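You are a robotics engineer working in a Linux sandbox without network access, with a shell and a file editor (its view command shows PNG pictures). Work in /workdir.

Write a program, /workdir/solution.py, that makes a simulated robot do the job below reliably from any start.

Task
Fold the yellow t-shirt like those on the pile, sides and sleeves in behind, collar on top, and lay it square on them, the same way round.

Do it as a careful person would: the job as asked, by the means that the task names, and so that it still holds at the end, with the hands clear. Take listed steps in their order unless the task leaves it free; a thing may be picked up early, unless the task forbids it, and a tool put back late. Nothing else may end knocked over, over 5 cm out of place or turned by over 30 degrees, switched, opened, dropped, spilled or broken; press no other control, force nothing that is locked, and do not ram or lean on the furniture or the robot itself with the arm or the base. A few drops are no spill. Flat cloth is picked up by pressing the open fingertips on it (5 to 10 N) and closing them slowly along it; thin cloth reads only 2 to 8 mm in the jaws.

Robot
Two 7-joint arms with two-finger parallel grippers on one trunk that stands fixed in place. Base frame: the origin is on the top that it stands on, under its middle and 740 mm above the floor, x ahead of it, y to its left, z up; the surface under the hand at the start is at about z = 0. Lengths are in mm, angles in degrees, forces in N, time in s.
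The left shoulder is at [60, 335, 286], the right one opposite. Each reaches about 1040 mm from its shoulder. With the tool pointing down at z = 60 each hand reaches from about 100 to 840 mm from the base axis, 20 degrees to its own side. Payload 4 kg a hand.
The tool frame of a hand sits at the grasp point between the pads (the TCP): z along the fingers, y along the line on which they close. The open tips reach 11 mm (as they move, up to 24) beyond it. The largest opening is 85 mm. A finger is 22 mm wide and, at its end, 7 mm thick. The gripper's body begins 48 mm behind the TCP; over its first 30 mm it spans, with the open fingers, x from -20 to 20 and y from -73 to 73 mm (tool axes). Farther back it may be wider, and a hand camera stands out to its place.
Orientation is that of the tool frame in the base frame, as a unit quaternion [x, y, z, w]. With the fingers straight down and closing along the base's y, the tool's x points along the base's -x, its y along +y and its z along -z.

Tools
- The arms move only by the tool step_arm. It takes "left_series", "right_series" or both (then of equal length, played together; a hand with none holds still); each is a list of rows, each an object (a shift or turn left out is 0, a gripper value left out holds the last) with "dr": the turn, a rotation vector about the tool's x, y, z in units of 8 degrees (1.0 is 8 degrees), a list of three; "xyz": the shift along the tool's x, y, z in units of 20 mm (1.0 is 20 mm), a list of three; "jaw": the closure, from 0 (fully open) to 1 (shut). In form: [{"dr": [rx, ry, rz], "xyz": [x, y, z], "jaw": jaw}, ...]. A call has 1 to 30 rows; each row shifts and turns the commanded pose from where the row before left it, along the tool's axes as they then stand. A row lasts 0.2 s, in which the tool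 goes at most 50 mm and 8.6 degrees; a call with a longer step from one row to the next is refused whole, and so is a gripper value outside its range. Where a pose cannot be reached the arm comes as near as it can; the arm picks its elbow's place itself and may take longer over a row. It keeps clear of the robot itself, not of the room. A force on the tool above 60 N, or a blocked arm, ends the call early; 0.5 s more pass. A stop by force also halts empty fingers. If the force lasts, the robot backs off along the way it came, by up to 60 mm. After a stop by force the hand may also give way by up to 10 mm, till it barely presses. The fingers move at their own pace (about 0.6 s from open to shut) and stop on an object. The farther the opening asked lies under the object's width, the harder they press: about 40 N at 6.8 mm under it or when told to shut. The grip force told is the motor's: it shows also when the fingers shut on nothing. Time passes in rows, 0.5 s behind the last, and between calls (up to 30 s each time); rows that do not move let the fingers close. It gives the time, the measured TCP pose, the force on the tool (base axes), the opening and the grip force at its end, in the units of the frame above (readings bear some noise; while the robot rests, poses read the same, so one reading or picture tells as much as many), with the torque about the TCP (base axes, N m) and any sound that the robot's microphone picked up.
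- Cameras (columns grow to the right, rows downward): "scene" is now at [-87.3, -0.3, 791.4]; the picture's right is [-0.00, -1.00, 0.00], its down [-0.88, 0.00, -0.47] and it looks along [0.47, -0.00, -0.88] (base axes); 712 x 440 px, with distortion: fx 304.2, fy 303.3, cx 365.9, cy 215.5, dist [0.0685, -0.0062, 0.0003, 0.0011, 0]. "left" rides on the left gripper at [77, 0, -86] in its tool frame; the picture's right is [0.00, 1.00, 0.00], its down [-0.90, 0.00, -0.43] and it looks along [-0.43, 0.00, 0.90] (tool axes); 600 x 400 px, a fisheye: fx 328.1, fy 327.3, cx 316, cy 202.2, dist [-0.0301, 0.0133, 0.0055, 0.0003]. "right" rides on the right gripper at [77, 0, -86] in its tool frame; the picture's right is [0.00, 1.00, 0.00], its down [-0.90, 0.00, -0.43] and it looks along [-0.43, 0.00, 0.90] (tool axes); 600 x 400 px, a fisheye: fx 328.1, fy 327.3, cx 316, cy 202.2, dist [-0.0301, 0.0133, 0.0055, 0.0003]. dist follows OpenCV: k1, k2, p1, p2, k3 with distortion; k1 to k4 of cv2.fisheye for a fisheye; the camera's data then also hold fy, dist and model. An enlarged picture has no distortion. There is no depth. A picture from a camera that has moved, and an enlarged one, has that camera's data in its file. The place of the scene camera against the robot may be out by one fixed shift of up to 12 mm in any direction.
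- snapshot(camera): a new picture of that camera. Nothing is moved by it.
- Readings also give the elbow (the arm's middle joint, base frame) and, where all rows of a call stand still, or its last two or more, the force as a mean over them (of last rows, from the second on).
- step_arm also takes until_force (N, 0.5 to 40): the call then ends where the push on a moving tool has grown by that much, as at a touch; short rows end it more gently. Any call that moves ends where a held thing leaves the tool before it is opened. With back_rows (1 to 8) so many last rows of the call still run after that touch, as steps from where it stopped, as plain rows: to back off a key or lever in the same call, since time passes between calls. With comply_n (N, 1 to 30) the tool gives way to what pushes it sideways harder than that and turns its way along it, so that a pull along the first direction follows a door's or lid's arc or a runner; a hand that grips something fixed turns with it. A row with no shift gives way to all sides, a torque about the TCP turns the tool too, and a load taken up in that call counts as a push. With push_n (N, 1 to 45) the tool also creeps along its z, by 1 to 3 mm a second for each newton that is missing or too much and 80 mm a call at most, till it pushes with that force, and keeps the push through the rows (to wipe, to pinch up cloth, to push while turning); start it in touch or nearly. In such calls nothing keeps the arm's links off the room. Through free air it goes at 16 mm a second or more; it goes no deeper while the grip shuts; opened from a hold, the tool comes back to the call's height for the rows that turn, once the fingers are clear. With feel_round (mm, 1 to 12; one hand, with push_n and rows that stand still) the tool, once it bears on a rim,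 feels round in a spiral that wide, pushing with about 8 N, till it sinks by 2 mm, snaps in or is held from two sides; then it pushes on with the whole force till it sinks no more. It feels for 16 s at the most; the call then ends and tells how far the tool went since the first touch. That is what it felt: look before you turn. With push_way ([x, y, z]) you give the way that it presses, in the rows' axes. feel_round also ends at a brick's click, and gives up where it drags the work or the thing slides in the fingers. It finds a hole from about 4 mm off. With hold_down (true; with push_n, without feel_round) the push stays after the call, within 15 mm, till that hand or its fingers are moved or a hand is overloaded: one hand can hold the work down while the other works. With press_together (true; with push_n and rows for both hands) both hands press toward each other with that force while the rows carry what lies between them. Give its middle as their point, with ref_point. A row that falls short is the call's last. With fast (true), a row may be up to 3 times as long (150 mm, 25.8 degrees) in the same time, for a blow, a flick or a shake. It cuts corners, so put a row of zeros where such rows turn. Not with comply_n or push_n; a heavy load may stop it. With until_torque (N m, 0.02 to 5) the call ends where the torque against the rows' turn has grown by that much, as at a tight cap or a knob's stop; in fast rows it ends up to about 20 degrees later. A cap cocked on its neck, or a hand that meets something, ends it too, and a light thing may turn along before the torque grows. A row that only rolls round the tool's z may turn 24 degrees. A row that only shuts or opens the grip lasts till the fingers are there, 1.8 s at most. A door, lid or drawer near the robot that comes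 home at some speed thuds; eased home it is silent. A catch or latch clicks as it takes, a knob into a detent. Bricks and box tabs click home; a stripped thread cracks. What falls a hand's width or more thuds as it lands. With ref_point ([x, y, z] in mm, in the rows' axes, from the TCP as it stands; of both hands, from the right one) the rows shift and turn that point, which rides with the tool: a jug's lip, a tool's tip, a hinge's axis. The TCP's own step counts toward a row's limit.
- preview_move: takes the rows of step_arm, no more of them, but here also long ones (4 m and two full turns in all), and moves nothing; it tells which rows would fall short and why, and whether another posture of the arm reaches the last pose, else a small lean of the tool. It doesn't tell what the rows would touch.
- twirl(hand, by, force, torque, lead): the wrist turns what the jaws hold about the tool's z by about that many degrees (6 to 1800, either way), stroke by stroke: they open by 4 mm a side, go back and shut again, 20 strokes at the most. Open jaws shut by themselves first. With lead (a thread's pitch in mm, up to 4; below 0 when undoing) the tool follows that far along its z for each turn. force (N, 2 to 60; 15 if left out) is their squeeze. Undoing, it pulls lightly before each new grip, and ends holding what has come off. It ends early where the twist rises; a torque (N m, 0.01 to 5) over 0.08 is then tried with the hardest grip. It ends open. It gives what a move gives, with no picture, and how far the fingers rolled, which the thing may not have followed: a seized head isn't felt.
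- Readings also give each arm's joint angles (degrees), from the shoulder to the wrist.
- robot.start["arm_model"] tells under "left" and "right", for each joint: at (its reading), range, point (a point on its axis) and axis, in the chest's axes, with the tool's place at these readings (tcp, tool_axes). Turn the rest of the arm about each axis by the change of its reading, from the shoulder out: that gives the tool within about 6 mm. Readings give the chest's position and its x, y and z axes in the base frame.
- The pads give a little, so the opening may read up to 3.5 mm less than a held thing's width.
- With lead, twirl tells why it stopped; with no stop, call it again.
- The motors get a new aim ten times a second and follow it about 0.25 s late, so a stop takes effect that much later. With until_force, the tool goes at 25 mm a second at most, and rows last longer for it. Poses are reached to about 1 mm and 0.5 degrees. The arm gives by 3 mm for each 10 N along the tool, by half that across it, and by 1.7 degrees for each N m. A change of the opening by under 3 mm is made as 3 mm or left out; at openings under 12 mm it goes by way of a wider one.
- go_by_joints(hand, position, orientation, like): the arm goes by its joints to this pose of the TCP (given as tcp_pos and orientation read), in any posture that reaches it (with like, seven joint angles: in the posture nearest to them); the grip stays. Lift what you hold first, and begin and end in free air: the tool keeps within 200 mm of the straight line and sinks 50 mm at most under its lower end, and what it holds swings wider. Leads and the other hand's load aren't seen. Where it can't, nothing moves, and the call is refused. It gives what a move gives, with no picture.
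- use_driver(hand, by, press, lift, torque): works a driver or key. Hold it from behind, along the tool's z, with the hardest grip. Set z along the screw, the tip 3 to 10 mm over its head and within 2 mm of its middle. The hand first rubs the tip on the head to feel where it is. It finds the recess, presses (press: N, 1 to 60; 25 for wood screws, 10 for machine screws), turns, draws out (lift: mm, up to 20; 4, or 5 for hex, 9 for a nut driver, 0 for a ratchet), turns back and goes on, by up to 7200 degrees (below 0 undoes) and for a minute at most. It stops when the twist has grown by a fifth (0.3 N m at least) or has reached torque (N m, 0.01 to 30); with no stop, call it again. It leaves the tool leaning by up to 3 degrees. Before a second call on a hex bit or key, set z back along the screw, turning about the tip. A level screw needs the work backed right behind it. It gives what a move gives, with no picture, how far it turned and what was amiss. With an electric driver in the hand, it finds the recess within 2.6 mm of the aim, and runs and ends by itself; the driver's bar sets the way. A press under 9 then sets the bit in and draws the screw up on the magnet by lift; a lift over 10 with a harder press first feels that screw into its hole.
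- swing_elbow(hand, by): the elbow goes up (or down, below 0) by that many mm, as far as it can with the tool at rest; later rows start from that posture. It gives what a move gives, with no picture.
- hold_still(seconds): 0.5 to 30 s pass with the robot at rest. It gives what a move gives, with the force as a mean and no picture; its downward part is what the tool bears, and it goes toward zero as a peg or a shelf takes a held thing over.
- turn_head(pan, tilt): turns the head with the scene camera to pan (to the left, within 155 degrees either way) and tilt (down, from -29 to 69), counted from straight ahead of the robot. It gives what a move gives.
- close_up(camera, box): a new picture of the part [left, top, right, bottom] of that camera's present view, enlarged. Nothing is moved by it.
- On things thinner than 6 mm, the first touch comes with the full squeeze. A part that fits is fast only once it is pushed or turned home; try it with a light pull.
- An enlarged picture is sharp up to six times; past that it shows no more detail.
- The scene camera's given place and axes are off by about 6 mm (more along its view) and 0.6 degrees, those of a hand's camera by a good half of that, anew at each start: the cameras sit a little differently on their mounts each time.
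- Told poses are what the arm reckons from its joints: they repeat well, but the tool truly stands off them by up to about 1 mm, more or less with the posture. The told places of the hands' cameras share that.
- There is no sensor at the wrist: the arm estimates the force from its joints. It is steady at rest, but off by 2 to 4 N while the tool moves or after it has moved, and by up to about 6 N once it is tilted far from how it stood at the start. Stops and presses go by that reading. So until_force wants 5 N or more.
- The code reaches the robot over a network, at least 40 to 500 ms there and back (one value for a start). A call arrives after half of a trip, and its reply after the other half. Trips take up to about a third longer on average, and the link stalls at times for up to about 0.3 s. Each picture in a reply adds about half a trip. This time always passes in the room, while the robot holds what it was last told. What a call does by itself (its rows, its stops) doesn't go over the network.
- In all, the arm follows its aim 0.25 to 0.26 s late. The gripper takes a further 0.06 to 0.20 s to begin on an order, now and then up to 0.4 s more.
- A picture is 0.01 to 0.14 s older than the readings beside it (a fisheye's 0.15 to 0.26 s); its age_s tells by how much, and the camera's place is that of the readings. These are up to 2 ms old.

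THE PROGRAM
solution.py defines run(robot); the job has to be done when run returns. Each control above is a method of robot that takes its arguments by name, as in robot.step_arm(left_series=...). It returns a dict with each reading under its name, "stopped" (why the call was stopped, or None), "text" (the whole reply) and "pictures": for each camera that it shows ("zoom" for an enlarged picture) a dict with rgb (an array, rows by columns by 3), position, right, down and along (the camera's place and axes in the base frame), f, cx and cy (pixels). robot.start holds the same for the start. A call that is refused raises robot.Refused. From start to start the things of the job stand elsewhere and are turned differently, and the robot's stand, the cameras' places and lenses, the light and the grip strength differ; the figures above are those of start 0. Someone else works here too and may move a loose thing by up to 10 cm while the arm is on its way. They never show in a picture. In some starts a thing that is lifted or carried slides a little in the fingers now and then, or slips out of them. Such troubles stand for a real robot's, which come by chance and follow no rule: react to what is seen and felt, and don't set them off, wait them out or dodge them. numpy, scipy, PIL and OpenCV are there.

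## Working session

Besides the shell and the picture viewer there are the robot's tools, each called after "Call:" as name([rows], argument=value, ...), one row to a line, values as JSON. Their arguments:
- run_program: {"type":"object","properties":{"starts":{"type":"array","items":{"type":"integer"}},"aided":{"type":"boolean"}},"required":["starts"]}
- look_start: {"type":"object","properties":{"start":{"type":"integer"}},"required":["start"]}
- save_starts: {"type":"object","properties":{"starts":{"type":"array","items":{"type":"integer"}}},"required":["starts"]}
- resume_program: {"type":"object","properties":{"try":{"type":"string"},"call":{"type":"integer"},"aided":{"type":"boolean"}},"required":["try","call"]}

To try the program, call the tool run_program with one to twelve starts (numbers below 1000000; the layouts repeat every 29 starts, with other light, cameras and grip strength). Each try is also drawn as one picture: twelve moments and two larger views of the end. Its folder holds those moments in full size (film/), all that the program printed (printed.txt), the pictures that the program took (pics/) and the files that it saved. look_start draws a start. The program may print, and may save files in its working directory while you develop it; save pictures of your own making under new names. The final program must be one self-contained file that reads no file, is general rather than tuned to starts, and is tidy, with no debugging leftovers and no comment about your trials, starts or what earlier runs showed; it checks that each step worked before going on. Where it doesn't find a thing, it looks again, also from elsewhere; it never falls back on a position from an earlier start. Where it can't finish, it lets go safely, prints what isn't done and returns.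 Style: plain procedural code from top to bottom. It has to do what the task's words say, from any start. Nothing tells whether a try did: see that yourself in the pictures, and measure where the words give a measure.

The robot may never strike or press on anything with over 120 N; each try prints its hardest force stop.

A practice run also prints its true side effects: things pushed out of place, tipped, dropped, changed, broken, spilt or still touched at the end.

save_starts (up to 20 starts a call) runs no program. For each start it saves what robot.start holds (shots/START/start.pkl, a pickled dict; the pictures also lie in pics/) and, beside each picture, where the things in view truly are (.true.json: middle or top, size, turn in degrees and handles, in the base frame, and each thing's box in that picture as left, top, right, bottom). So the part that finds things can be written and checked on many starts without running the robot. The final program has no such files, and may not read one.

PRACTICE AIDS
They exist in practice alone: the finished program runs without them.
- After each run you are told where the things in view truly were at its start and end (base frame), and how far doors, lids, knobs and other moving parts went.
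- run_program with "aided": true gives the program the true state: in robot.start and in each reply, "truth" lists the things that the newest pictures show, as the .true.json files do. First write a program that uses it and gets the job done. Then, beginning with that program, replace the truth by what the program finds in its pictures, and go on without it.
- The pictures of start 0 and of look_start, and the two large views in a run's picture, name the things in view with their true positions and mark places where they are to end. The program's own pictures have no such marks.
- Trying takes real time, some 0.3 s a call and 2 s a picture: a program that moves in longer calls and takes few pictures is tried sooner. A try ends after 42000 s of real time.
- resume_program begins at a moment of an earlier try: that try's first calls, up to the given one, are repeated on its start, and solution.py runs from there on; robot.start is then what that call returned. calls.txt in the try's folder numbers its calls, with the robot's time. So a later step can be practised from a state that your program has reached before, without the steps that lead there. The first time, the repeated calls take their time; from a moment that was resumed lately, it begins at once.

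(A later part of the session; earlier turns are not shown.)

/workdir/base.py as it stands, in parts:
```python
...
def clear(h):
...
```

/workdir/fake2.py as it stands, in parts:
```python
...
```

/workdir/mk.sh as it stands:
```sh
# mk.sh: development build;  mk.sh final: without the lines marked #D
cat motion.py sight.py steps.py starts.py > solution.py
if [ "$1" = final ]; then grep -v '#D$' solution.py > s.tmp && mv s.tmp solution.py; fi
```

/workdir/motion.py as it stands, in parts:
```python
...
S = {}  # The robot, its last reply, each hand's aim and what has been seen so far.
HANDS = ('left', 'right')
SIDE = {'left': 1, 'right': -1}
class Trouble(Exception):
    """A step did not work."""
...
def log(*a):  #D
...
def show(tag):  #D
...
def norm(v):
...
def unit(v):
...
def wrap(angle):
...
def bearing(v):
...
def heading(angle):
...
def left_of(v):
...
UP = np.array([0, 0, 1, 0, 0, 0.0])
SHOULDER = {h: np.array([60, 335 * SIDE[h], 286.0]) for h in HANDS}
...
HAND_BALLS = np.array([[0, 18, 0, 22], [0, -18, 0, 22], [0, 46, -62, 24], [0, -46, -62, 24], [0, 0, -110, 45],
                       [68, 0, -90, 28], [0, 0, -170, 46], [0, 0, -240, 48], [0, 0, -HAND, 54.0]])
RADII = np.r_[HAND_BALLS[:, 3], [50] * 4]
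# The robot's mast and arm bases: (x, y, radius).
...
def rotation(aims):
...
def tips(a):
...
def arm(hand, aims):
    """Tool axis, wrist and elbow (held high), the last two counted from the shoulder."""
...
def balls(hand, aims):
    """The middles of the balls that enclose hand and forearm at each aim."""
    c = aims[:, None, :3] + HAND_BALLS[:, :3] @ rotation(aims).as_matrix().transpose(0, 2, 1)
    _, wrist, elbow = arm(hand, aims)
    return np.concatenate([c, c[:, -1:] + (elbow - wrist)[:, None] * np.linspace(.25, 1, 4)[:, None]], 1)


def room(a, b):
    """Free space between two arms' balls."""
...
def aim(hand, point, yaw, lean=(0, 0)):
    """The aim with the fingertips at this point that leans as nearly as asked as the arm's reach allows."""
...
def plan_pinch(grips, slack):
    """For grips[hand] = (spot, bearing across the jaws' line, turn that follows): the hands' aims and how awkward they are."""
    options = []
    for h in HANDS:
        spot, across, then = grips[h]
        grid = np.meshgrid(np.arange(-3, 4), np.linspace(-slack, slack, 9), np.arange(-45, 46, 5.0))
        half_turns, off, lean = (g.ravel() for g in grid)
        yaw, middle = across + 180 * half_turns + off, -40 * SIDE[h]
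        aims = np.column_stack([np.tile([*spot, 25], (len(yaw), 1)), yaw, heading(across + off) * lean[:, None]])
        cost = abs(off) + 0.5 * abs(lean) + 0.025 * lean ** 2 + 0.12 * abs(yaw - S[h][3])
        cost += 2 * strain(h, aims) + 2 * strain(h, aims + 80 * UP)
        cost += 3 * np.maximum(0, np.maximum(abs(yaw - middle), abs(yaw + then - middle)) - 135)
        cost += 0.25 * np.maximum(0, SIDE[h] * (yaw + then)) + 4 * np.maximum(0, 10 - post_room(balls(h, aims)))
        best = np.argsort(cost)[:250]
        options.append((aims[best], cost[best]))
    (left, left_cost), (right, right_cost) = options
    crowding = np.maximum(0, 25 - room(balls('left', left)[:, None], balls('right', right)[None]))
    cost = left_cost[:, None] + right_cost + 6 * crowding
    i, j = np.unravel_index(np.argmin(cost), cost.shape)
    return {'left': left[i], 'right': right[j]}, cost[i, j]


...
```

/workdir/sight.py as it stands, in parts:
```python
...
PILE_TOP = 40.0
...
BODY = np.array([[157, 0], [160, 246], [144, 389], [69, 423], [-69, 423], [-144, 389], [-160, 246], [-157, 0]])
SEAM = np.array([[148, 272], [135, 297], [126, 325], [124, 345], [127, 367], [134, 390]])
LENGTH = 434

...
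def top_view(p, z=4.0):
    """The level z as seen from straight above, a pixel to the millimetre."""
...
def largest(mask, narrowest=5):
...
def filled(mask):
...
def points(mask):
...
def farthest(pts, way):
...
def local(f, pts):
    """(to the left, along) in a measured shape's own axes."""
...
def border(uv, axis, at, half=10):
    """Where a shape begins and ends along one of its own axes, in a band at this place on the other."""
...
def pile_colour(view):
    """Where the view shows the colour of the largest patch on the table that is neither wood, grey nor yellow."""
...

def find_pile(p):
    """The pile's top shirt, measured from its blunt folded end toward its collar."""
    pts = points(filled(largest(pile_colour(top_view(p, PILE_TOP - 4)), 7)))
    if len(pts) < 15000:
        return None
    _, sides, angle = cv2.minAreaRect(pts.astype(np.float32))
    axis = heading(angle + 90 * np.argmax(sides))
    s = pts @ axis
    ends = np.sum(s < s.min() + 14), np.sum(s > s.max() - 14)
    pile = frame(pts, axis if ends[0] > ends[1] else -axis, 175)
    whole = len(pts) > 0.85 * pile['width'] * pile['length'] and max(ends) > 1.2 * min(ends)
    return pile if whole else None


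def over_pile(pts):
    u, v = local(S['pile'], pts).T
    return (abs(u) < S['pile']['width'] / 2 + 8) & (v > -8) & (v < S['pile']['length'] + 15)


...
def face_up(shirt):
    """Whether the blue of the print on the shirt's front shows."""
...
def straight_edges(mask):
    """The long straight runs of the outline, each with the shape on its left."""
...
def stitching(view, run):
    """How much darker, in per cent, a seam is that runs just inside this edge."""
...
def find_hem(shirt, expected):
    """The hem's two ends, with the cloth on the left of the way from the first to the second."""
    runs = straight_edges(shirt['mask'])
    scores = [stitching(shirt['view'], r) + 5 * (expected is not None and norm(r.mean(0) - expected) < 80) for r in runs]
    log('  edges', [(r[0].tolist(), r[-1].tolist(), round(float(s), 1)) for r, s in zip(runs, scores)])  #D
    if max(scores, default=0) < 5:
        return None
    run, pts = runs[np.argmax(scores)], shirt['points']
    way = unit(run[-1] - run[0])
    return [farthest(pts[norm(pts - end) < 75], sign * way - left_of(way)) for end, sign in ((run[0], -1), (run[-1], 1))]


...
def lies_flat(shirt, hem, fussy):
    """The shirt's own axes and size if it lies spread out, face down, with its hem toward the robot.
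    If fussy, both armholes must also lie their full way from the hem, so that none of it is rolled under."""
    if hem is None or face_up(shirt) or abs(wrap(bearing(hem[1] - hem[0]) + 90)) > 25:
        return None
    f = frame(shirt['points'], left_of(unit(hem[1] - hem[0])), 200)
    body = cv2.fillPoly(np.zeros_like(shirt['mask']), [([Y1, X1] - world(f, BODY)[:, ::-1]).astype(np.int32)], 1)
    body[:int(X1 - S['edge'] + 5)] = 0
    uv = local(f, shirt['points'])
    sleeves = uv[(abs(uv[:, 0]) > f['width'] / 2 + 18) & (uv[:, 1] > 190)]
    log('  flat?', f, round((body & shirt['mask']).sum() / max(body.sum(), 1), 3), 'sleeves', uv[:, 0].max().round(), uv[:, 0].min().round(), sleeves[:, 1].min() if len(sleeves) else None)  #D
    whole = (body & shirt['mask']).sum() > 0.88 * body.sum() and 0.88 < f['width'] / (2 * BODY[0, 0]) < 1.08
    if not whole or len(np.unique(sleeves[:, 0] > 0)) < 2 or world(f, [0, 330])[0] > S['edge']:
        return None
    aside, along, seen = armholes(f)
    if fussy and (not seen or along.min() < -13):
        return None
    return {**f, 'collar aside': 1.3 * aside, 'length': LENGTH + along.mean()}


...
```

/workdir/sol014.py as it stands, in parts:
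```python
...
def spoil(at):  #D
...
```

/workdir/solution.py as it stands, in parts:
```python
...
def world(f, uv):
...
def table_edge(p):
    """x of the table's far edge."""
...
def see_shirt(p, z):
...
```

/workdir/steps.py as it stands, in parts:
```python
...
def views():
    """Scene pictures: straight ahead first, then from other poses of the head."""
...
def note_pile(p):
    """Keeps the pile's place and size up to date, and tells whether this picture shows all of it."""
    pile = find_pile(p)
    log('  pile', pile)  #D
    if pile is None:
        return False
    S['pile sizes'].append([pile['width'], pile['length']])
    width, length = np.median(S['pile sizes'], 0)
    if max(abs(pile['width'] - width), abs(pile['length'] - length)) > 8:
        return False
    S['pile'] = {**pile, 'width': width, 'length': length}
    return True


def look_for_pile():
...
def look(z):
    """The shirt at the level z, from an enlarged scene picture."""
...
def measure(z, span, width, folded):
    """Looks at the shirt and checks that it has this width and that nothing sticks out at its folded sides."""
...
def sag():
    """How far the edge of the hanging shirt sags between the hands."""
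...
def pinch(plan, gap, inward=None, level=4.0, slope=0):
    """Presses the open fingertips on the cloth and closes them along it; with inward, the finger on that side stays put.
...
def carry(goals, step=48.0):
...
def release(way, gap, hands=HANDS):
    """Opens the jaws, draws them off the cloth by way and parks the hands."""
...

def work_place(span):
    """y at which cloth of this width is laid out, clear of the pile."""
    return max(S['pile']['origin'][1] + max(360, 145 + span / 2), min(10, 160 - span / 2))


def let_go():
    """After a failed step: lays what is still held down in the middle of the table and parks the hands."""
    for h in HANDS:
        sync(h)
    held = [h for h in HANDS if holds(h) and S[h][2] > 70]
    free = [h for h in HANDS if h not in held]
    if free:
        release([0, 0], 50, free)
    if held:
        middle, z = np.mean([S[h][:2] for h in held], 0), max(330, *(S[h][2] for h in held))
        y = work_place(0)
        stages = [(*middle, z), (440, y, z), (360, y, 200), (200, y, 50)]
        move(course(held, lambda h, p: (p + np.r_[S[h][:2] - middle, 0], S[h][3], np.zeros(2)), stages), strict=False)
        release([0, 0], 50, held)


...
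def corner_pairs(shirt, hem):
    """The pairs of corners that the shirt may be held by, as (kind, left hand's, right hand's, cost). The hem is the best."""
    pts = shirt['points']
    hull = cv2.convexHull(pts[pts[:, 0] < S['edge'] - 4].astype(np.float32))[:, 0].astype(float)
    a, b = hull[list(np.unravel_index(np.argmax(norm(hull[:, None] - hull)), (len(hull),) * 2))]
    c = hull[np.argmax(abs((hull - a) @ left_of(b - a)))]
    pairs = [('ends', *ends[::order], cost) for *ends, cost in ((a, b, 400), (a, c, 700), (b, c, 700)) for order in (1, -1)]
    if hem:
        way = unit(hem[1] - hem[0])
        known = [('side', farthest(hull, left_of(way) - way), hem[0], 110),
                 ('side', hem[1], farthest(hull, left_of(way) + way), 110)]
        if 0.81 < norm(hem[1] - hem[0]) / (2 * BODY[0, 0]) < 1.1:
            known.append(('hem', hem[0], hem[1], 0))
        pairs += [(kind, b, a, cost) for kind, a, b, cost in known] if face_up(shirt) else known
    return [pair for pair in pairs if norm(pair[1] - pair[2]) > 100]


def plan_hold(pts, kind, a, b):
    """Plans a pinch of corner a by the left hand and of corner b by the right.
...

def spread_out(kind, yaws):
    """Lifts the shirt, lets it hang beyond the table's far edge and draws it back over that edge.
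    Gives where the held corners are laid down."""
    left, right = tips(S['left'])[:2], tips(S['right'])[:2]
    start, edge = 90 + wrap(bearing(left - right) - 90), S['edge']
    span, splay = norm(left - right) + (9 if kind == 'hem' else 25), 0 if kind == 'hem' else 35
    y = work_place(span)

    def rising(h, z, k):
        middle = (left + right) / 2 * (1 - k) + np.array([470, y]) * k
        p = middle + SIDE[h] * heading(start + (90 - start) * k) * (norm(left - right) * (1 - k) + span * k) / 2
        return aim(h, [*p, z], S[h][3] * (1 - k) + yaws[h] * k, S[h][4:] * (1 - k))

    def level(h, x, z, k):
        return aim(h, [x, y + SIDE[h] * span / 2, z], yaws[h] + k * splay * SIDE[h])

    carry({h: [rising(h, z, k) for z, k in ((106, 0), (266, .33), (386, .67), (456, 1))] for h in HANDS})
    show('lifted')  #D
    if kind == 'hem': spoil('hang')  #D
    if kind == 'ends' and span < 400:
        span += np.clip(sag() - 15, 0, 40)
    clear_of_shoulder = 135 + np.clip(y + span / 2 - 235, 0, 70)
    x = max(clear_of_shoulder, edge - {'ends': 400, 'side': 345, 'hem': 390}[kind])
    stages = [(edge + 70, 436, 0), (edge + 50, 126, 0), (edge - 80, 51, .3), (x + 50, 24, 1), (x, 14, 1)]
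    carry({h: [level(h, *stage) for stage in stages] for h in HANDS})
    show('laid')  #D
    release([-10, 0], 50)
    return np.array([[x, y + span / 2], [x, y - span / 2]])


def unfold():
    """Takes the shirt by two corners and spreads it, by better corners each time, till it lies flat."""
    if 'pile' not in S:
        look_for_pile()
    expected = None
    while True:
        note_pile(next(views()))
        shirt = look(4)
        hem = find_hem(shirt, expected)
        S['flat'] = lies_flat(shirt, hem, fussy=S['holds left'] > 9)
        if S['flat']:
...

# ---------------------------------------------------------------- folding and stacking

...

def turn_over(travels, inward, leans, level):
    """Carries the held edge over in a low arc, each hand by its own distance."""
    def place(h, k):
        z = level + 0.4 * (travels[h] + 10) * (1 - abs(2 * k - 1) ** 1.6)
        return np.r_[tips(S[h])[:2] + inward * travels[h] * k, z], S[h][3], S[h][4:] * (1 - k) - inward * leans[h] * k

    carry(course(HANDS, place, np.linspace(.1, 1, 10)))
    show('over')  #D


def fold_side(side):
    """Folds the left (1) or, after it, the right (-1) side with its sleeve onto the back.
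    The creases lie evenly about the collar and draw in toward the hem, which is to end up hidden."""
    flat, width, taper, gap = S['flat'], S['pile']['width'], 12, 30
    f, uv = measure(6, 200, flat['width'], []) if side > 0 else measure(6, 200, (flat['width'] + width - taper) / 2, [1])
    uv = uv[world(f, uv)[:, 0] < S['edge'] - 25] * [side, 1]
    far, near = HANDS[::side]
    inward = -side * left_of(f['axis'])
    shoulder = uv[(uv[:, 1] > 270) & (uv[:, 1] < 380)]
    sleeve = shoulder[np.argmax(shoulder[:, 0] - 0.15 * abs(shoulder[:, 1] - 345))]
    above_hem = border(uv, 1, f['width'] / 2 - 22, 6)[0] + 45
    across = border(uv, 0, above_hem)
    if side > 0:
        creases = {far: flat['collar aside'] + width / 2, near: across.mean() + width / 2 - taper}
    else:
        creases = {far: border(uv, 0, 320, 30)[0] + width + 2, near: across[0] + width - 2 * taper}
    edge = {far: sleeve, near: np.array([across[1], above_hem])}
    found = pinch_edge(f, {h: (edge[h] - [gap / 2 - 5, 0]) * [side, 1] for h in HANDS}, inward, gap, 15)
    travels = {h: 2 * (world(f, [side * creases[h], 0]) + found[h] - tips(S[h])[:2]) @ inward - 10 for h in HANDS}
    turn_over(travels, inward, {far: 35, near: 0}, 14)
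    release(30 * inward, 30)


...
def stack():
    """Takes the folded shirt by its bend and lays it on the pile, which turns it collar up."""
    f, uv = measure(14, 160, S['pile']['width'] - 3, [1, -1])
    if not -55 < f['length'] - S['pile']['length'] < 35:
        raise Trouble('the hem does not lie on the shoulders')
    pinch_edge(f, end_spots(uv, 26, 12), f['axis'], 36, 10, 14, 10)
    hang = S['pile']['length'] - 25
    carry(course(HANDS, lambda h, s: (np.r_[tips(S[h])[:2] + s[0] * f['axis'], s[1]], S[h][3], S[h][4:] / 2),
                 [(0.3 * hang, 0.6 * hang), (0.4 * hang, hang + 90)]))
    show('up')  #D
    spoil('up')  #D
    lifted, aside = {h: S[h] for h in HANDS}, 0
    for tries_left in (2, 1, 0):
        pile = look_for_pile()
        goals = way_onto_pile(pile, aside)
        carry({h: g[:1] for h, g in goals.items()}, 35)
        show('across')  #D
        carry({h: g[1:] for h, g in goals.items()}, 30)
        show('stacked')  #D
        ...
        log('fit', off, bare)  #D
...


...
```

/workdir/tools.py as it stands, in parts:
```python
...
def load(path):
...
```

View /workdir/v/a.jpg

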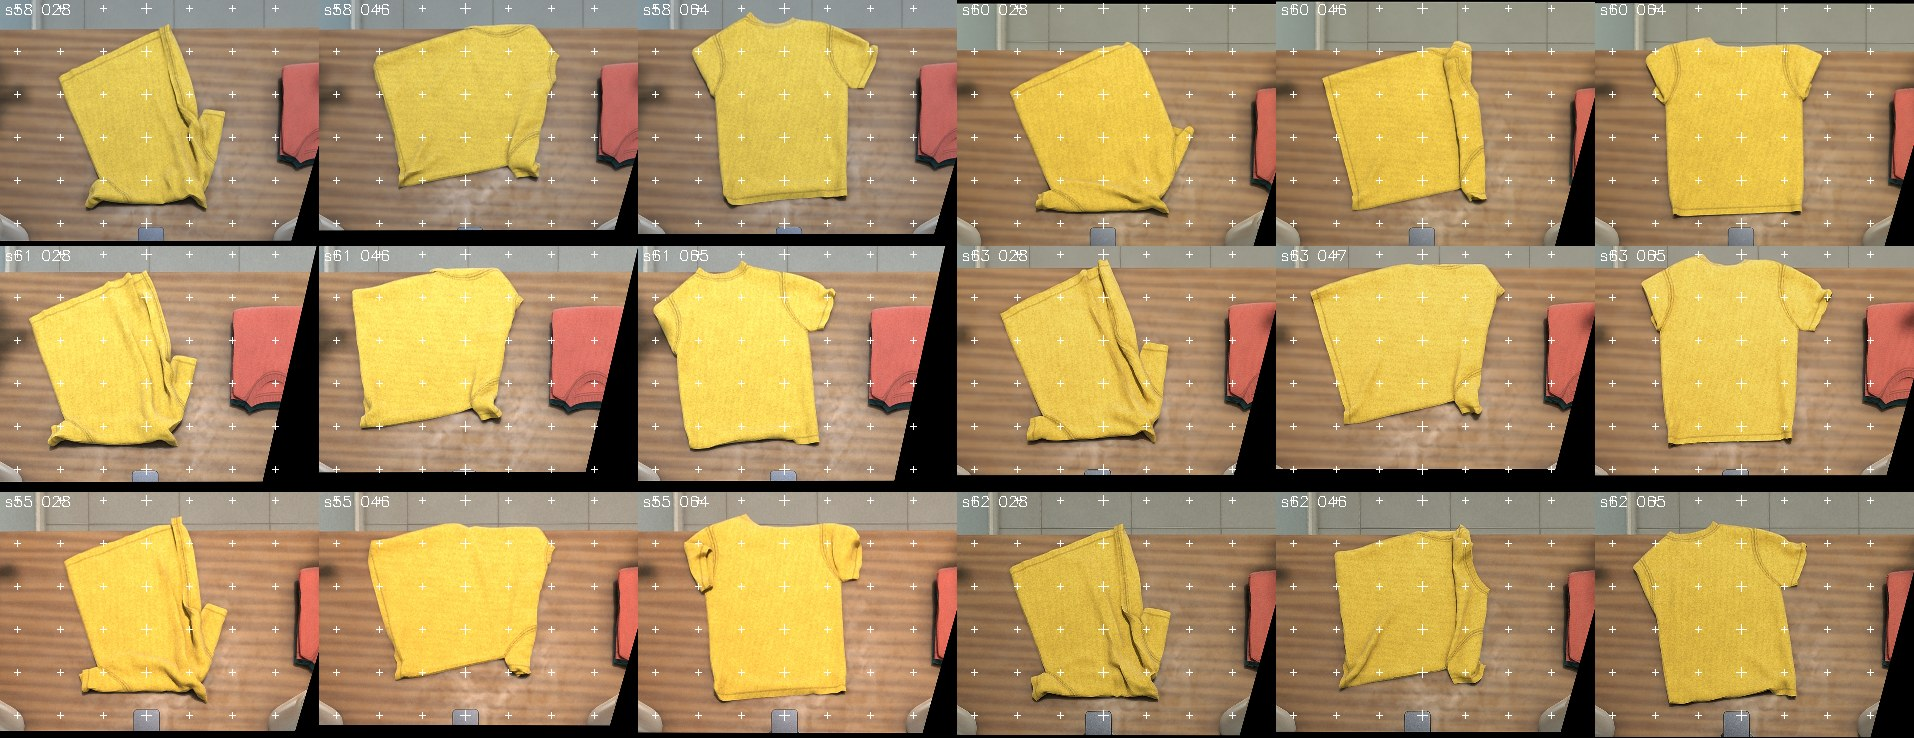

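```bash
cd /workdir; python - <<'E'
def sub(f,old,new):
    s=open(f).read(); assert s.count(old)==1,(f,old,s.count(old)); open(f,'w').write(s.replace(old,new))
# ---- arm model
sub('motion.py',"RADII = np.r_[HAND_BALLS[:, 3], [50] * 4]","RADII = np.r_[HAND_BALLS[:, 3], [50] * 4, [64] * 3]")
sub('motion.py','''    """The middles of the balls that enclose hand and forearm at each aim."""
    c = aims[:, None, :3] + HAND_BALLS[:, :3] @ rotation(aims).as_matrix().transpose(0, 2, 1)
    _, wrist, elbow = arm(hand, aims)
    return np.concatenate([c, c[:, -1:] + (elbow - wrist)[:, None] * np.linspace(.25, 1, 4)[:, None]], 1)
''','''    """The middles of the balls that enclose hand, forearm and upper arm at each aim."""
    c = aims[:, None, :3] + HAND_BALLS[:, :3] @ rotation(aims).as_matrix().transpose(0, 2, 1)
    _, wrist, elbow = arm(hand, aims)
    forearm = c[:, -1:] + (elbow - wrist)[:, None] * np.linspace(.25, 1, 4)[:, None]
    return np.concatenate([c, forearm, SHOULDER[hand] + elbow[:, None] * np.linspace(.15, .65, 3)[:, None]], 1)
''')
sub('motion.py',"room(balls('left', left)[:, None], balls('right', right)[None]))","room(balls('left', left + 50 * UP)[:, None], balls('right', right + 50 * UP)[None]))")
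E
sh mk.sh; cat > t19.py <<'E'
import numpy as np, solution as m, sol014 as o
cases=[('F',[138.8,-274.8,25,-56.8,-5.5,8.4],[395.9,-164.7,25,113.2,0,0]),('m',[162.1,-216.5,25,-47.3,-3.4,3.7],[377.4,-50.4,25,127.7,0,0]),('F',[149.6,-254.5,25,-36.5,-16.1,11.9],[364.2,-51,25,133.5,0,0]),('F',[138.5,-251.4,25,-52.6,-6.1,7.9],[370.5,-131.2,25,117.4,0,0]),('F',[170.1,-256.3,25,-54.6,0,0],[413.2,-113.5,25,120.4,0,0]),('F',[167.9,-238.2,25,-55.5,-2.8,4.1],[401.3,-106.1,25,119.5,0,0])]
import glob,re
for d in sorted(glob.glob('runs/01[24]_*')):
    for l in open(d+'/log.txt'):
        if l.startswith(('chosen','edge')):
            a=re.findall(r"array\(\[([^\]]*)\]\)",l); a=[[float(x) for x in q.split(',')] for q in a]; a=[q for q in a if len(q)==6]
            if len(a)==2: cases.append((d[5:]+l[:10],*a))
out=[]
for t,l,r in cases:
    l,r=np.array([l]),np.array([r])
    f=lambda mod,z:round(float(mod.room(mod.balls('left',l+z*m.UP),mod.balls('right',r+z*m.UP))[0]))
    if f(m,50)<30 and f(m,50)<f(o,0)-2 or len(t)==1: print(t,l[0].round(),r[0].round(),f(o,0),[f(m,z) for z in (0,50,80)])
E
python t19.py
```

```text
F [ 139. -275.   25.  -57.   -6.    8.] [ 396. -165.   25.  113.    0.    0.] 112 [-45, -54, -65]
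m [ 162. -216.   25.  -47.   -3.    4.] [377. -50.  25. 128.   0.   0.] 69 [-24, -44, -46]
F [ 150. -254.   25.  -36.  -16.   12.] [364. -51.  25. 134.   0.   0.] 44 [-10, -16, -13]
F [ 138. -251.   25.  -53.   -6.    8.] [ 370. -131.   25.  117.    0.    0.] 86 [-39, -51, -61]
F [ 170. -256.   25.  -55.    0.    0.] [ 413. -114.   25.  120.    0.    0.] 109 [-32, -58, -63]
F [ 168. -238.   25.  -56.   -3.    4.] [ 401. -106.   25.  120.    0.    0.] 90 [-27, -49, -54]
012_start40chosen sid [ 471.  244.   25. -115.   -0.   -0.] [183. 214.  25. -44.   0.  -0.] 154 [10, -5, -7]
012_start40chosen hem [492. 290.  25. -79.   0.  -0.] [217. 238.  25. -79.   0.  -0.] 140 [7, -5, -5]
012_start40edge {'lef [510. 258.  25.   1.   0.   0.] [195. 209.  25.   1.   0.   0.] 168 [15, 2, 1]
012_start40chosen sid [ 201. -122.   25.   71.    0.    0.] [499. -37.  25. 137.  -0.   0.] 115 [41, 28, 17]
012_start40chosen hem [484. 307.  25. -78.   0.  -0.] [212. 251.  25. -78.   0.  -0.] 138 [1, -13, -14]
012_start40edge {'lef [518. 271.  25.   1.   0.   0.] [200. 216.  25.   1.   0.   0.] 169 [12, -1, -2]
012_start42chosen hem [ 161. -225.   25.  -39.   -4.    3.] [328. -52.  25. 136.  -0.   0.] 36 [-19, -34, -37]
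012_start42chosen hem [ 384.   41.   25. -124.   -0.   -0.] [134. 210.  25.  48.  -7.  -8.] 79 [-33, -57, -64]
012_start42chosen sid [ 498.  173.   25. -132.   -0.   -0.] [211. 207.  25. -73.   0.  -0.] 136 [4, -6, -5]
012_start48chosen hem [446. 223.  25. -80.   0.  -0.] [175. 176.  25. -80.   0.  -0.] 135 [36, 26, 25]
012_start50chosen sid [ 434.  273.   25. -111.   -0.   -0.] [151. 237.  25. -46.  -4.   4.] 147 [15, -1, -4]
012_start50chosen hem [463. 254.  25. -86.   0.  -0.] [168. 232.  25. -86.  -0.   5.] 155 [19, 4, 1]
012_start50edge {'lef [438. 290.  25.   6.   0.   0.] [167. 210.  25.   6.  -5.  -0.] 135 [26, 14, 12]
012_start52chosen hem [ 153. -164.   25.  -50.   -3.    4.] [378.  -6.  25. 125.  -0.   0.] 63 [-11, -23, -23]
012_start52chosen hem [481. 242.  25. -82.   0.  -0.] [215. 207.  25. -82.   0.  -0.] 129 [21, 12, 12]
014_start54chosen hem [ 225. -166.   25.  -48.   -0.    0.] [428. -11.  25. 127.  -0.   0.] 52 [12, 9, -3]
014_start55chosen hem [ 171. -189.   25.   86.    0.    0.] [ 456. -208.   25.   86.    0.    0.] 145 [22, 10, 8]
014_start55chosen end [ 201. -373.   25.  -72.    3.  -10.] [ 407. -520.   25.  130.   -0.    0.] 97 [-22, -31, -40]
014_start55chosen sid [ 149. -264.   25.   72.   -5.  -14.] [ 420. -179.   25.  137.   -0.    0.] 127 [25, 12, 9]
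014_start55chosen sid [ 138. -278.   25.   58.   -8.  -13.] [ 444. -186.   25.  144.   -0.    0.] 134 [10, -6, -10]
014_start55chosen hem [ 171. -183.   25.   74.    0.    0.] [ 442. -263.   25.   74.    0.    0.] 142 [40, 28, 26]
014_start55chosen hem [ 139. -275.   25.  -57.   -6.    8.] [ 396. -165.   25.  113.   -0.    0.] 112 [-45, -54, -65]
014_start56chosen hem [436. 248.  25. -76.   0.  -0.] [173. 184.  25. -76.   0.  -0.] 131 [36, 25, 23]
014_start57edge {'lef [478. 232.  25.  -1.   0.  -0.] [177. 187.  25.  -1.   0.  -0.] 165 [28, 16, 14]
014_start58chosen hem [ 162. -216.   25.  -47.   -3.    4.] [377. -50.  25. 128.  -0.   0.] 69 [-24, -44, -46]
014_start61chosen sid [ 444.  254.   25. -112.   -0.   -0.] [169. 213.  25. -51.  -3.   4.] 142 [33, 21, 20]
014_start61chosen hem [502. 238.  25. -87.   0.  -0.] [214. 222.  25. -87.   0.  -0.] 142 [7, -4, -4]
014_start61chosen sid [ 468.  261.   25. -136.   -0.   -0.] [201. 328.  25. -31.   0.  -0.] 122 [-33, -52, -56]
014_start61chosen hem [487. 253.  25. -82.   0.  -0.] [199. 211.  25. -82.   0.  -0.] 151 [16, 3, 2]
014_start61edge {'lef [482. 269.  25.   2.   0.   0.] [179. 215.  25.   2.   0.   0.] 168 [13, -2, -5]
014_start62chosen hem [ 150. -254.   25.  -36.  -16.   12.] [364. -51.  25. 134.  -0.   0.] 44 [-10, -16, -13]
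014_start62chosen hem [ 178. -232.   25.  -42.   -0.    0.] [395. -27.  25. 133.  -0.   0.] 76 [-31, -52, -54]
014_start62chosen hem [ 138. -251.   25.  -53.   -6.    8.] [ 370. -131.   25.  117.   -0.    0.] 86 [-39, -51, -61]
014_start62chosen hem [ 170. -256.   25.  -55.   -0.    0.] [ 413. -114.   25.  120.   -0.    0.] 109 [-32, -58, -63]
014_start62chosen hem [ 168. -238.   25.  -56.   -3.    4.] [ 401. -106.   25.  120.   -0.    0.] 90 [-27, -49, -54]
```

```bash
cd /workdir; python - <<'E'
def sub(f,old,new):
    s=open(f).read(); assert s.count(old)==1,(f,old,s.count(old)); open(f,'w').write(s.replace(old,new))
sub('motion.py',"[50] * 4, [64] * 3]","[50] * 4, [30] * 3]")
sub('motion.py','''"""The middles of the balls that enclose hand, forearm and upper arm at each aim."""''','''"""The middles of the balls that stand for hand, forearm and upper arm at each aim."""''')

# ---- sight
sub('sight.py',"LENGTH = 434","LENGTH = 438")
sub('sight.py','''    """The hem's two ends, with the cloth on the left of the way from the first to the second."""
    runs = straight_edges(shirt['mask'])
    scores = [stitching(shirt['view'], r) + 5 * (expected is not None and norm(r.mean(0) - expected) < 80) for r in runs]
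    log('  edges', [(r[0].tolist(), r[-1].tolist(), round(float(s), 1)) for r, s in zip(runs, scores)])  #D
    if max(scores, default=0) < 5:
        return None
    run, pts = runs[np.argmax(scores)], shirt['points']
    way = unit(run[-1] - run[0])
    return [farthest(pts[norm(pts - end) < 75], sign * way - left_of(way)) for end, sign in ((run[0], -1), (run[-1], 1))]
''','''    """The hem's two ends, with the cloth on the left of the way from the first to the second, and whether it is rolled
    under, as it is where the edge that is expected to be the hem shows no stitching."""
    runs, pts = straight_edges(shirt['mask']), shirt['points']
    scores = [stitching(shirt['view'], r) + 5 * (expected is not None and norm(r.mean(0) - expected) < 90) for r in runs]
    log('  edges', [(r[0].tolist(), r[-1].tolist(), round(float(s), 1)) for r, s in zip(runs, scores)])  #D
    if max(scores, default=0) < 5:
        return None, False
    run = runs[np.argmax(scores)]
    way = unit(run[-1] - run[0])
    ends = [farthest(pts[norm(pts - end) < 75], sign * way - left_of(way)) for end, sign in ((run[0], -1), (run[-1], 1))]
    return ends, stitching(shirt['view'], run) < 5
''')
sub('sight.py','''    if fussy and (not seen or along.min() < -13):
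        return None
    return {**f, 'collar aside': 1.3 * aside, 'length': LENGTH + along.mean()}
''','''    if fussy and (not seen or along.mean() < -12 or along.min() < -24):
        return None
    return {**f, 'collar aside': 1.3 * aside, 'length': LENGTH + 1.3 * min(0, along.mean() + 8)}
''')
sub('sight.py','''def find_pile(p):
    """The pile's top shirt, measured from its blunt folded end toward its collar."""
    pts = points(filled(largest(pile_colour(top_view(p, PILE_TOP - 4)), 7)))
    if len(pts) < 15000:
''','''def pile_points(p):
    return points(filled(largest(pile_colour(top_view(p, PILE_TOP - 4)), 7)))


def find_pile(pts):
    """The pile's top shirt, measured from its blunt folded end toward its collar."""
    if len(pts) < 15000:
''')
sub('sight.py','''def over_pile(pts):
''','''def in_place(pile, pts):
    """Whether these points, a part of the pile, still reach one of its sides and one of its ends, and no further."""
    if len(pts) < 15000:
        return False
    uv = local(pile, pts) - [0, pile['length'] / 2]
    return np.all(abs(2 * np.percentile(abs(uv), 99.8, axis=0) - [pile['width'], pile['length']]) < 18)


def over_pile(pts):
''')

# ---- steps
sub('steps.py','''    """Keeps the pile's place and size up to date, and tells whether this picture shows all of it."""
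    pile = find_pile(p)
    log('  pile', pile)  #D
    if pile is None:
        return False
    S['pile sizes'].append([pile['width'], pile['length']])
    width, length = np.median(S['pile sizes'], 0)
    if max(abs(pile['width'] - width), abs(pile['length'] - length)) > 8:
        return False
    S['pile'] = {**pile, 'width': width, 'length': length}
    return True
''','''    """Keeps the pile's place and size up to date, and tells whether this picture bears them out."""
    pts = pile_points(p)
    pile = find_pile(pts)
    log('  pile', pile)  #D
    if pile:
        S['pile sizes'].append([pile['width'], pile['length']])
        width, length = np.median(S['pile sizes'], 0)
        if max(abs(pile['width'] - width), abs(pile['length'] - length)) < 8:
            S['pile'] = {**pile, 'width': width, 'length': length}
            return True
    return 'pile' in S and in_place(S['pile'], pts)
''')
sub('steps.py','''def work_place(span):
    """y at which cloth of this width is laid out, clear of the pile."""
    return max(S['pile']['origin'][1] + max(360, 145 + span / 2), min(10, 160 - span / 2))
''','''def work_place(span=300, side=1):
    """y at which cloth of this width is laid out: clear of the pile, with its edge on this side in reach of both hands."""
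    return max(S['pile']['origin'][1] + max(360, 145 + span / 2), side * (160 - span / 2))
''')
sub('steps.py',"y = work_place(0)","y = work_place()")
sub('steps.py','''        known = [('side', farthest(hull, left_of(way) - way), hem[0], 110),
                 ('side', hem[1], farthest(hull, left_of(way) + way), 110)]
        if 0.81 < norm(hem[1] - hem[0]) / (2 * BODY[0, 0]) < 1.1:
            known.append(('hem', hem[0], hem[1], 0))
        pairs += [(kind, b, a, cost) for kind, a, b, cost in known] if face_up(shirt) else known
''','''        row = [farthest(hull, left_of(way) - way), *hem, farthest(hull, left_of(way) + way)][::-1 if face_up(shirt) else 1]
        pairs += [('hem on the right', *row[:2], 260), ('hem on the left', *row[2:], 110)]
        if 0.81 < norm(hem[1] - hem[0]) / (2 * BODY[0, 0]) < 1.1:
            pairs.append(('hem', *row[1:3], 0))
''')
s=open('steps.py').read()
a,b=s.index('def spread_out('),s.index('# ---------------------------------------------------------------- folding and stacking')
s=s[:a]+'''def spread_out(kind, yaws):
    """Lifts the shirt, lets it hang beyond the table's far edge and draws it back over that edge.
    Held by one side, the hem's hand lags and the shirt drifts away from the hem, which else would flap under.
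    Gives where the held corners and the middle of the hem are laid down."""
    left, right = tips(S['left'])[:2], tips(S['right'])[:2]
    start, edge = 90 + wrap(bearing(left - right) - 90), S['edge']
    side = {'hem on the left': 1, 'hem on the right': -1}.get(kind, 0)
    slack, splay, depth = (9, 0, 390) if kind == 'hem' else (20, 35, 345) if side else (25, 35, 400)
    span = norm(left - right) + slack
    y = work_place(span, side or 1)
    drift = max(90 * side, work_place(span) - y)

    def rising(h, z, k):
        middle = (left + right) / 2 * (1 - k) + np.array([470, y + drift]) * k
        p = middle + SIDE[h] * heading(start + (90 - start) * k) * (norm(left - right) * (1 - k) + span * k) / 2
        return aim(h, [*p, z], S[h][3] * (1 - k) + yaws[h] * k, S[h][4:] * (1 - k))

    def level(h, x, z, lag, done):
        p = np.array([x, y + SIDE[h] * span / 2 + drift * (1 - done), z]) + np.multiply(lag, side == SIDE[h])
        return aim(h, p, yaws[h] + done * splay * SIDE[h])

    carry({h: [rising(h, z, k) for z, k in ((106, 0), (266, .33), (386, .67), (456, 1))] for h in HANDS})
    show('lifted')  #D
    if kind == 'hem': spoil('hang')  #D
    if kind == 'ends' and span < 400:
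        span += np.clip(sag() - 15, 0, 40)
    x = max(135 + np.clip(y + span / 2 - 235, 0, 70), edge - depth)
    stages = [(edge + 70, 436, (0, 0, -75), 0), (edge + 50, 136, (15, 0, -70), 0), (edge - 80, 60, (70, 0, 0), .3),
              (x + 28, 50, (35, 0, 0), 1), (x, 14, (0, 0, 0), 1)]
    carry({h: [level(h, *stage) for stage in stages] for h in HANDS})
    show('laid')  #D
    release([-10, 0], 50)
    hem = np.array([x + 145 * abs(side), y + side * (span / 2 + 30)])
    return np.array([[x, y + span / 2], [x, y - span / 2]]), None if kind == 'ends' else hem


def unfold():
    """Takes the shirt by two corners and spreads it, by better corners each time, till it lies flat."""
    if 'pile' not in S:
        look_for_pile()
    expected = None
    while True:
        note_pile(next(views()))
        shirt, fussy = look(4), S['holds left'] > 9
        hem, rolled = find_hem(shirt, expected)
        S['flat'] = lies_flat(shirt, hem, fussy)
        if S['flat']:
            return
        options = []
        for kind, a, b, cost in corner_pairs(shirt, hem):
            effort, *hold = plan_hold(shirt['points'], kind, a, b)
            again = all(norm(S['corners'] - corner).min() < 70 for corner in (a, b))
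            in_vain = kind == 'hem' if rolled and fussy else again
            log('  option', kind, a, b, round(cost + effort), again, in_vain)  #D
            options.append((cost + effort + 500 * in_vain, kind, np.array([a, b]), *hold))
        if not options or S['holds left'] == 0:
            raise Trouble('the shirt does not come to lie flat')
        _, kind, S['corners'], plan, yaws, inward = min(options, key=lambda option: option[0])
        log('chosen', kind.replace('hem on the ', 'side_'), plan, yaws)  #D
        S['holds left'] -= 1
        pinch(plan, 40 if inward else 50, inward)
        S['corners'], expected = spread_out(kind, yaws)


'''+s[b:]
open('steps.py','w').write(s)
sub('steps.py','''def turn_over(travels, inward, leans, level):
    """Carries the held edge over in a low arc, each hand by its own distance."""
    def place(h, k):
        z = level + 0.4 * (travels[h] + 10) * (1 - abs(2 * k - 1) ** 1.6)
        return np.r_[tips(S[h])[:2] + inward * travels[h] * k, z], S[h][3], S[h][4:] * (1 - k) - inward * leans[h] * k
''','''def turn_over(travels, inward, leans, level, stretch=0):
    """Carries the held edge over in a low arc, each hand by its own distance; stretch keeps it taut on the way."""
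    apart = stretch * unit(S['left'][:2] - S['right'][:2])

    def place(h, k):
        arc = 1 - abs(2 * k - 1) ** 1.6
        p = tips(S[h])[:2] + inward * travels[h] * k + SIDE[h] * apart * arc
        return np.r_[p, level + 0.4 * (travels[h] + 10) * arc], S[h][3], S[h][4:] * (1 - k) - inward * leans[h] * k
''')
sub('steps.py',"turn_over(travels, inward, {far: 35, near: 0}, 14)","turn_over(travels, inward, {far: 35, near: 0}, 14, 5)")
sub('steps.py',"S['pile']['width'], 12, 30","S['pile']['width'], 10, 30")
sub('steps.py',"border(uv, 0, 320, 30)[0] + width + 2, near: across[0] + width - 2 * taper}","border(uv, 0, 320, 30)[0] + width + 3, near: across[0] + width - 2 * taper + 1}")
sub('steps.py','''    f, uv = measure(14, 160, S['pile']['width'] - 3, [1, -1])
''','''    f, uv = measure(14, 160, look_for_pile()['width'] - 3, [1, -1])
''')
E
sh mk.sh; python fake2.py 18 | cut -c1-150 | head -120
```

```text
Done: the yellow shirt lies folded on the pile, collar up.
{'spoil': None}
  head 0 52
chosen ends {'left': ([135.3, 108.3,  25. , -58.6,  -5.2,   8.5]), 'right': ([ 194.7, -122.2,   25. ,   98.3,    0.7,   -4.9])} {'left': (-90.0), 'rig
[pressed] t=4.6 real=4 stop=
     left [134, 111, 23, -59, -5, 9]
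     right [195, -126, 22, 98, 1, -5]
[pinched] t=6.7 real=4 stop=
     left [134, 111, 35, -59, -5, 9]
     right [195, -126, 35, 98, 1, -5]
[lifted] t=10.2 real=4 stop=
     left [468, 161, 480, -90, 4, -2]
     right [468, -117, 480, 90, 4, 4]
[laid] t=15.1 real=4 stop=
     left [137, 155, 37, -55, -6, 12]
     right [135, -113, 38, 55, 0, -6]
[clear] t=17.4 real=4 stop=
     left [470, 270, 260, 0, 0, 0]
     right [470, -400, 260, 0, 0, 0]
chosen side_left {'left': ([ 427.3,  199.2,   25. , -109.9,   -0. ,   -0. ]), 'right': ([141.4, 144.7,  25. , -35.4,  -8.1,   5.8])} {'left': (-90.0),
[pressed] t=22.4 real=10 stop=
     left [427, 199, 21, -110, 0, 0]
     right [139, 146, 23, -35, -8, 6]
[pinched] t=24.5 real=10 stop=
     left [427, 199, 34, -110, 0, 0]
     right [139, 146, 35, -35, -8, 6]
[lifted] t=29.4 real=10 stop=
     left [468, 250, 480, -90, 4, 0]
     right [467, -67, 480, 90, 6, 2]
[laid] t=34.7 real=10 stop=
     left [169, 156, 38, -55, -4, 10]
     right [170, -152, 38, 55, -6, -8]
[clear] t=37.0 real=10 stop=
     left [470, 270, 260, 0, 0, 0]
     right [470, -400, 260, 0, 0, 0]
chosen hem {'left': ([425.9, 219.6,  25. , -77.2,   0. ,  -0. ]), 'right': ([163. , 159.9,  25. , -74.7,  -1.3,   4.8])} {'left': (-2.842170943040401e
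[pressed] t=42.0 real=16 stop=
     left [426, 220, 23, -77, 0, 0]
     right [163, 164, 24, -75, -1, 5]
[pinched] t=44.1 real=16 stop=
     left [408, 216, 35, -77, 0, 0]
     right [181, 168, 35, -75, -1, 5]
[lifted] t=47.8 real=16 stop=
     left [468, 161, 480, 0, 4, -2]
     right [467, -83, 480, 2, 6, 2]
[laid] t=52.7 real=16 stop=
     left [137, 155, 37, 0, -6, 12]
     right [135, -82, 38, 2, 0, 0]
[clear] t=55.0 real=16 stop=
     left [470, 270, 260, 0, 0, 0]
     right [470, -400, 260, 0, 0, 0]
  flat? {'origin': ([132.9,  12.6]), 'axis': ([1., 0.]), 'width': (301.3131795815306), 'length': (401.9116657518514)} 0.965 sleeves 188.0 -222.0 250.8
  seams 6 [-3 -3] [4.3 3. ]
measure {'origin': ([132.1,  13.3]), 'axis': ([1., 0.]), 'width': (301.1903666131374), 'length': (400.85777643806557)} wanted 301 bulge 0 [[-147.0, 14
edge {'left': ([178.7, 358.6]), 'right': ([137. ,  43.9])} {'left': ([483.4, 206. ,  25. ,   2.2,   0. ,   0. ]), 'right': ([170.6, 151.9,  25. ,   2.
[pressed] t=60.0 real=17 stop=
     left [483, 206, 24, 2, 0, 0]
     right [171, 152, 24, 2, 0, 0]
[pinched] t=62.1 real=17 stop=
     left [484, 193, 35, 2, 0, 0]
     right [171, 139, 35, 2, 0, 0]
[over] t=64.8 real=18 stop=
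     left [489, 53, 34, 2, -1, 35]
     right [174, 59, 38, 2, 0, 0]
[clear] t=67.1 real=18 stop=
     left [470, 270, 260, 0, 0, 0]
     right [470, -400, 260, 0, 0, 0]
measure {'origin': ([133. , -18.3]), 'axis': ([1., 0.]), 'width': (239.31413166532303), 'length': (408.00162192195506)} wanted 235 bulge 3 [[-117.0, 1
edge {'left': ([-108.2,   51.8]), 'right': ([-180.2,  338.2])} {'left': ([ 189.4, -124.2,   25. ,    2.4,   -0. ,   -0. ]), 'right': ([ 478.6, -184. ,
[pressed] t=71.5 real=18 stop=
     left [189, -124, 24, 2, 0, 0]
     right [479, -184, 24, 2, 0, 0]
[pinched] t=73.6 real=18 stop=
     left [189, -111, 35, 2, 0, 0]
     right [478, -171, 35, 2, 0, 0]
[over] t=76.3 real=18 stop=
     left [185, -16, 38, 2, 0, 0]
     right [469, 45, 34, 2, 1, -35]
[clear] t=78.6 real=18 stop=
     left [470, 270, 260, 0, 0, 0]
     right [470, -400, 260, 0, 0, 0]
measure {'origin': ([131.,   9.]), 'axis': ([1. , 0.1]), 'width': (178.0804320845955), 'length': (411.74502244956744)} wanted 169 bulge 5 [[-86.0, 87.
edge {'right': ((-66.73957323913643), (16.574771916472056)), 'left': ((66.57688885383804), (13.9252382966572))} {'left': ([139.3,  76.5,  25. ,  94.7,
[pressed] t=83.2 real=19 stop=
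     left [138, 76, 24, 95, 4, 0]
     right [152, -56, 24, -85, 4, 0]
[pinched] t=85.3 real=19 stop=
     left [156, 78, 36, 95, 4, 0]
     right [170, -55, 36, -85, 4, 0]
[over] t=88.8 real=19 stop=
     left [519, 108, 42, 95, -35, -3]
     right [525, -27, 43, -85, -29, 1]
bend 231.77681255154147 {'left': (39.43065261058041), 'right': (34.73669768808742)}
[clear] t=92.2 real=19 stop=
     left [470, 270, 260, 0, 0, 0]
     right [470, -400, 260, 0, 0, 0]
measure {'origin': ([337.6,  19. ]), 'axis': ([1. , 0.1]), 'width': (184.9583345053865), 'length': (204.07875194119174)} wanted 176 bulge 2 [[-93.0, 9
edge {'right': ((-66.571283821082), (14.589084706344742)), 'left': ((65.24061821834897), (18.161729648177946))} {'left': ([346.1,  86.1,  25. , -81.7,
[pressed] t=96.6 real=20 stop=
     left [342, 83, 28, -82, 11, -8]
     right [358, -43, 28, -82, 8, 11]
[pinched] t=98.7 real=20 stop=
     left [358, 85, 39, -82, 11, -8]
     right [374, -40, 39, -82, 8, 11]
[up] t=100.8 real=20 stop=
     left [436, 97, 305, -82, 6, -10]
     right [452, -30, 305, -82, 3, 12]
[across] t=104.7 real=21 stop=
     left [176, -367, 304, -88, -22, -22]
     right [179, -502, 304, -88, -22, 20]
[stacked] t=107.8 real=21 stop=
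     left [389, -360, 85, -88, -14, -27]
     right [401, -497, 81, -88, -40, 19]
fit 4.063333435174734 False
[clear] t=110.1 real=21 stop=
     left [470, 270, 260, 0, 0, 0]
     right [470, -400, 260, 0, 0, 0]
final 4.063333435174734 False [ 1.8 10.9  6.9 31.4] True
```

```bash
cd /workdir; sed -i "s|side \* (160 - span / 2))|side * min(10, 160 - span / 2))|" steps.py; sh mk.sh; cat > t20.py <<'E'
import pickle
from tools import *
import solution as m
bad=0; rows=[]
for d in sorted(glob.glob('shots/*'),key=lambda d:int(d[6:])):
    s=pickle.load(open(d+'/start.pkl','rb')); T=json.load(open(d+'/pics/000_scene.true.json'))['things']
    pl=[t for t in T if 'red' in t['name']]; p=s['pictures']['scene']
    m.S.clear(); m.S['pile sizes']=[]; m.S['edge']=m.table_edge(p)
    f=m.find_pile(m.pile_points(p)); n=len(m.see_shirt(p,4)['points'])
    if f is None or not pl: print(d,'none',len(m.pile_points(p)),pl[0]['centre'] if pl else None,m.S['edge'],n); continue
    c=m.world(f,[0,f['length']/2]); rows.append([*(c-pl[0]['centre'][:2]),f['width'],f['length'],m.S['edge']-pl[0]['centre'][0],n,abs(m.bearing(f['axis']))])
print(len(rows)); np.set_printoptions(precision=0,suppress=True); print(np.percentile(rows,[0,5,50,95,100],axis=0))
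E
python t20.py
```

```text
shots/4 none 32878 [295.0, -431.0, 31.0] 507 32899
shots/21 none 36628 None 497 33468
shots/55 none 30882 [295.0, -431.0, 31.0] 531 34024
shots/120 none 29708 [295.0, -431.0, 31.0] 494 32432
shots/178 none 32946 [295.0, -431.0, 31.0] 520 33839
127
[[  -18.   -18.   176.   209.   191. 31782.   177.]
 [  -11.   -14.   177.   212.   204. 33297.   178.]
 [    2.     1.   181.   217.   218. 34840.   178.]
 [   16.    13.   185.   221.   233. 36646.   180.]
 [   23.    24.   187.   224.   241. 37867.   180.]]
```

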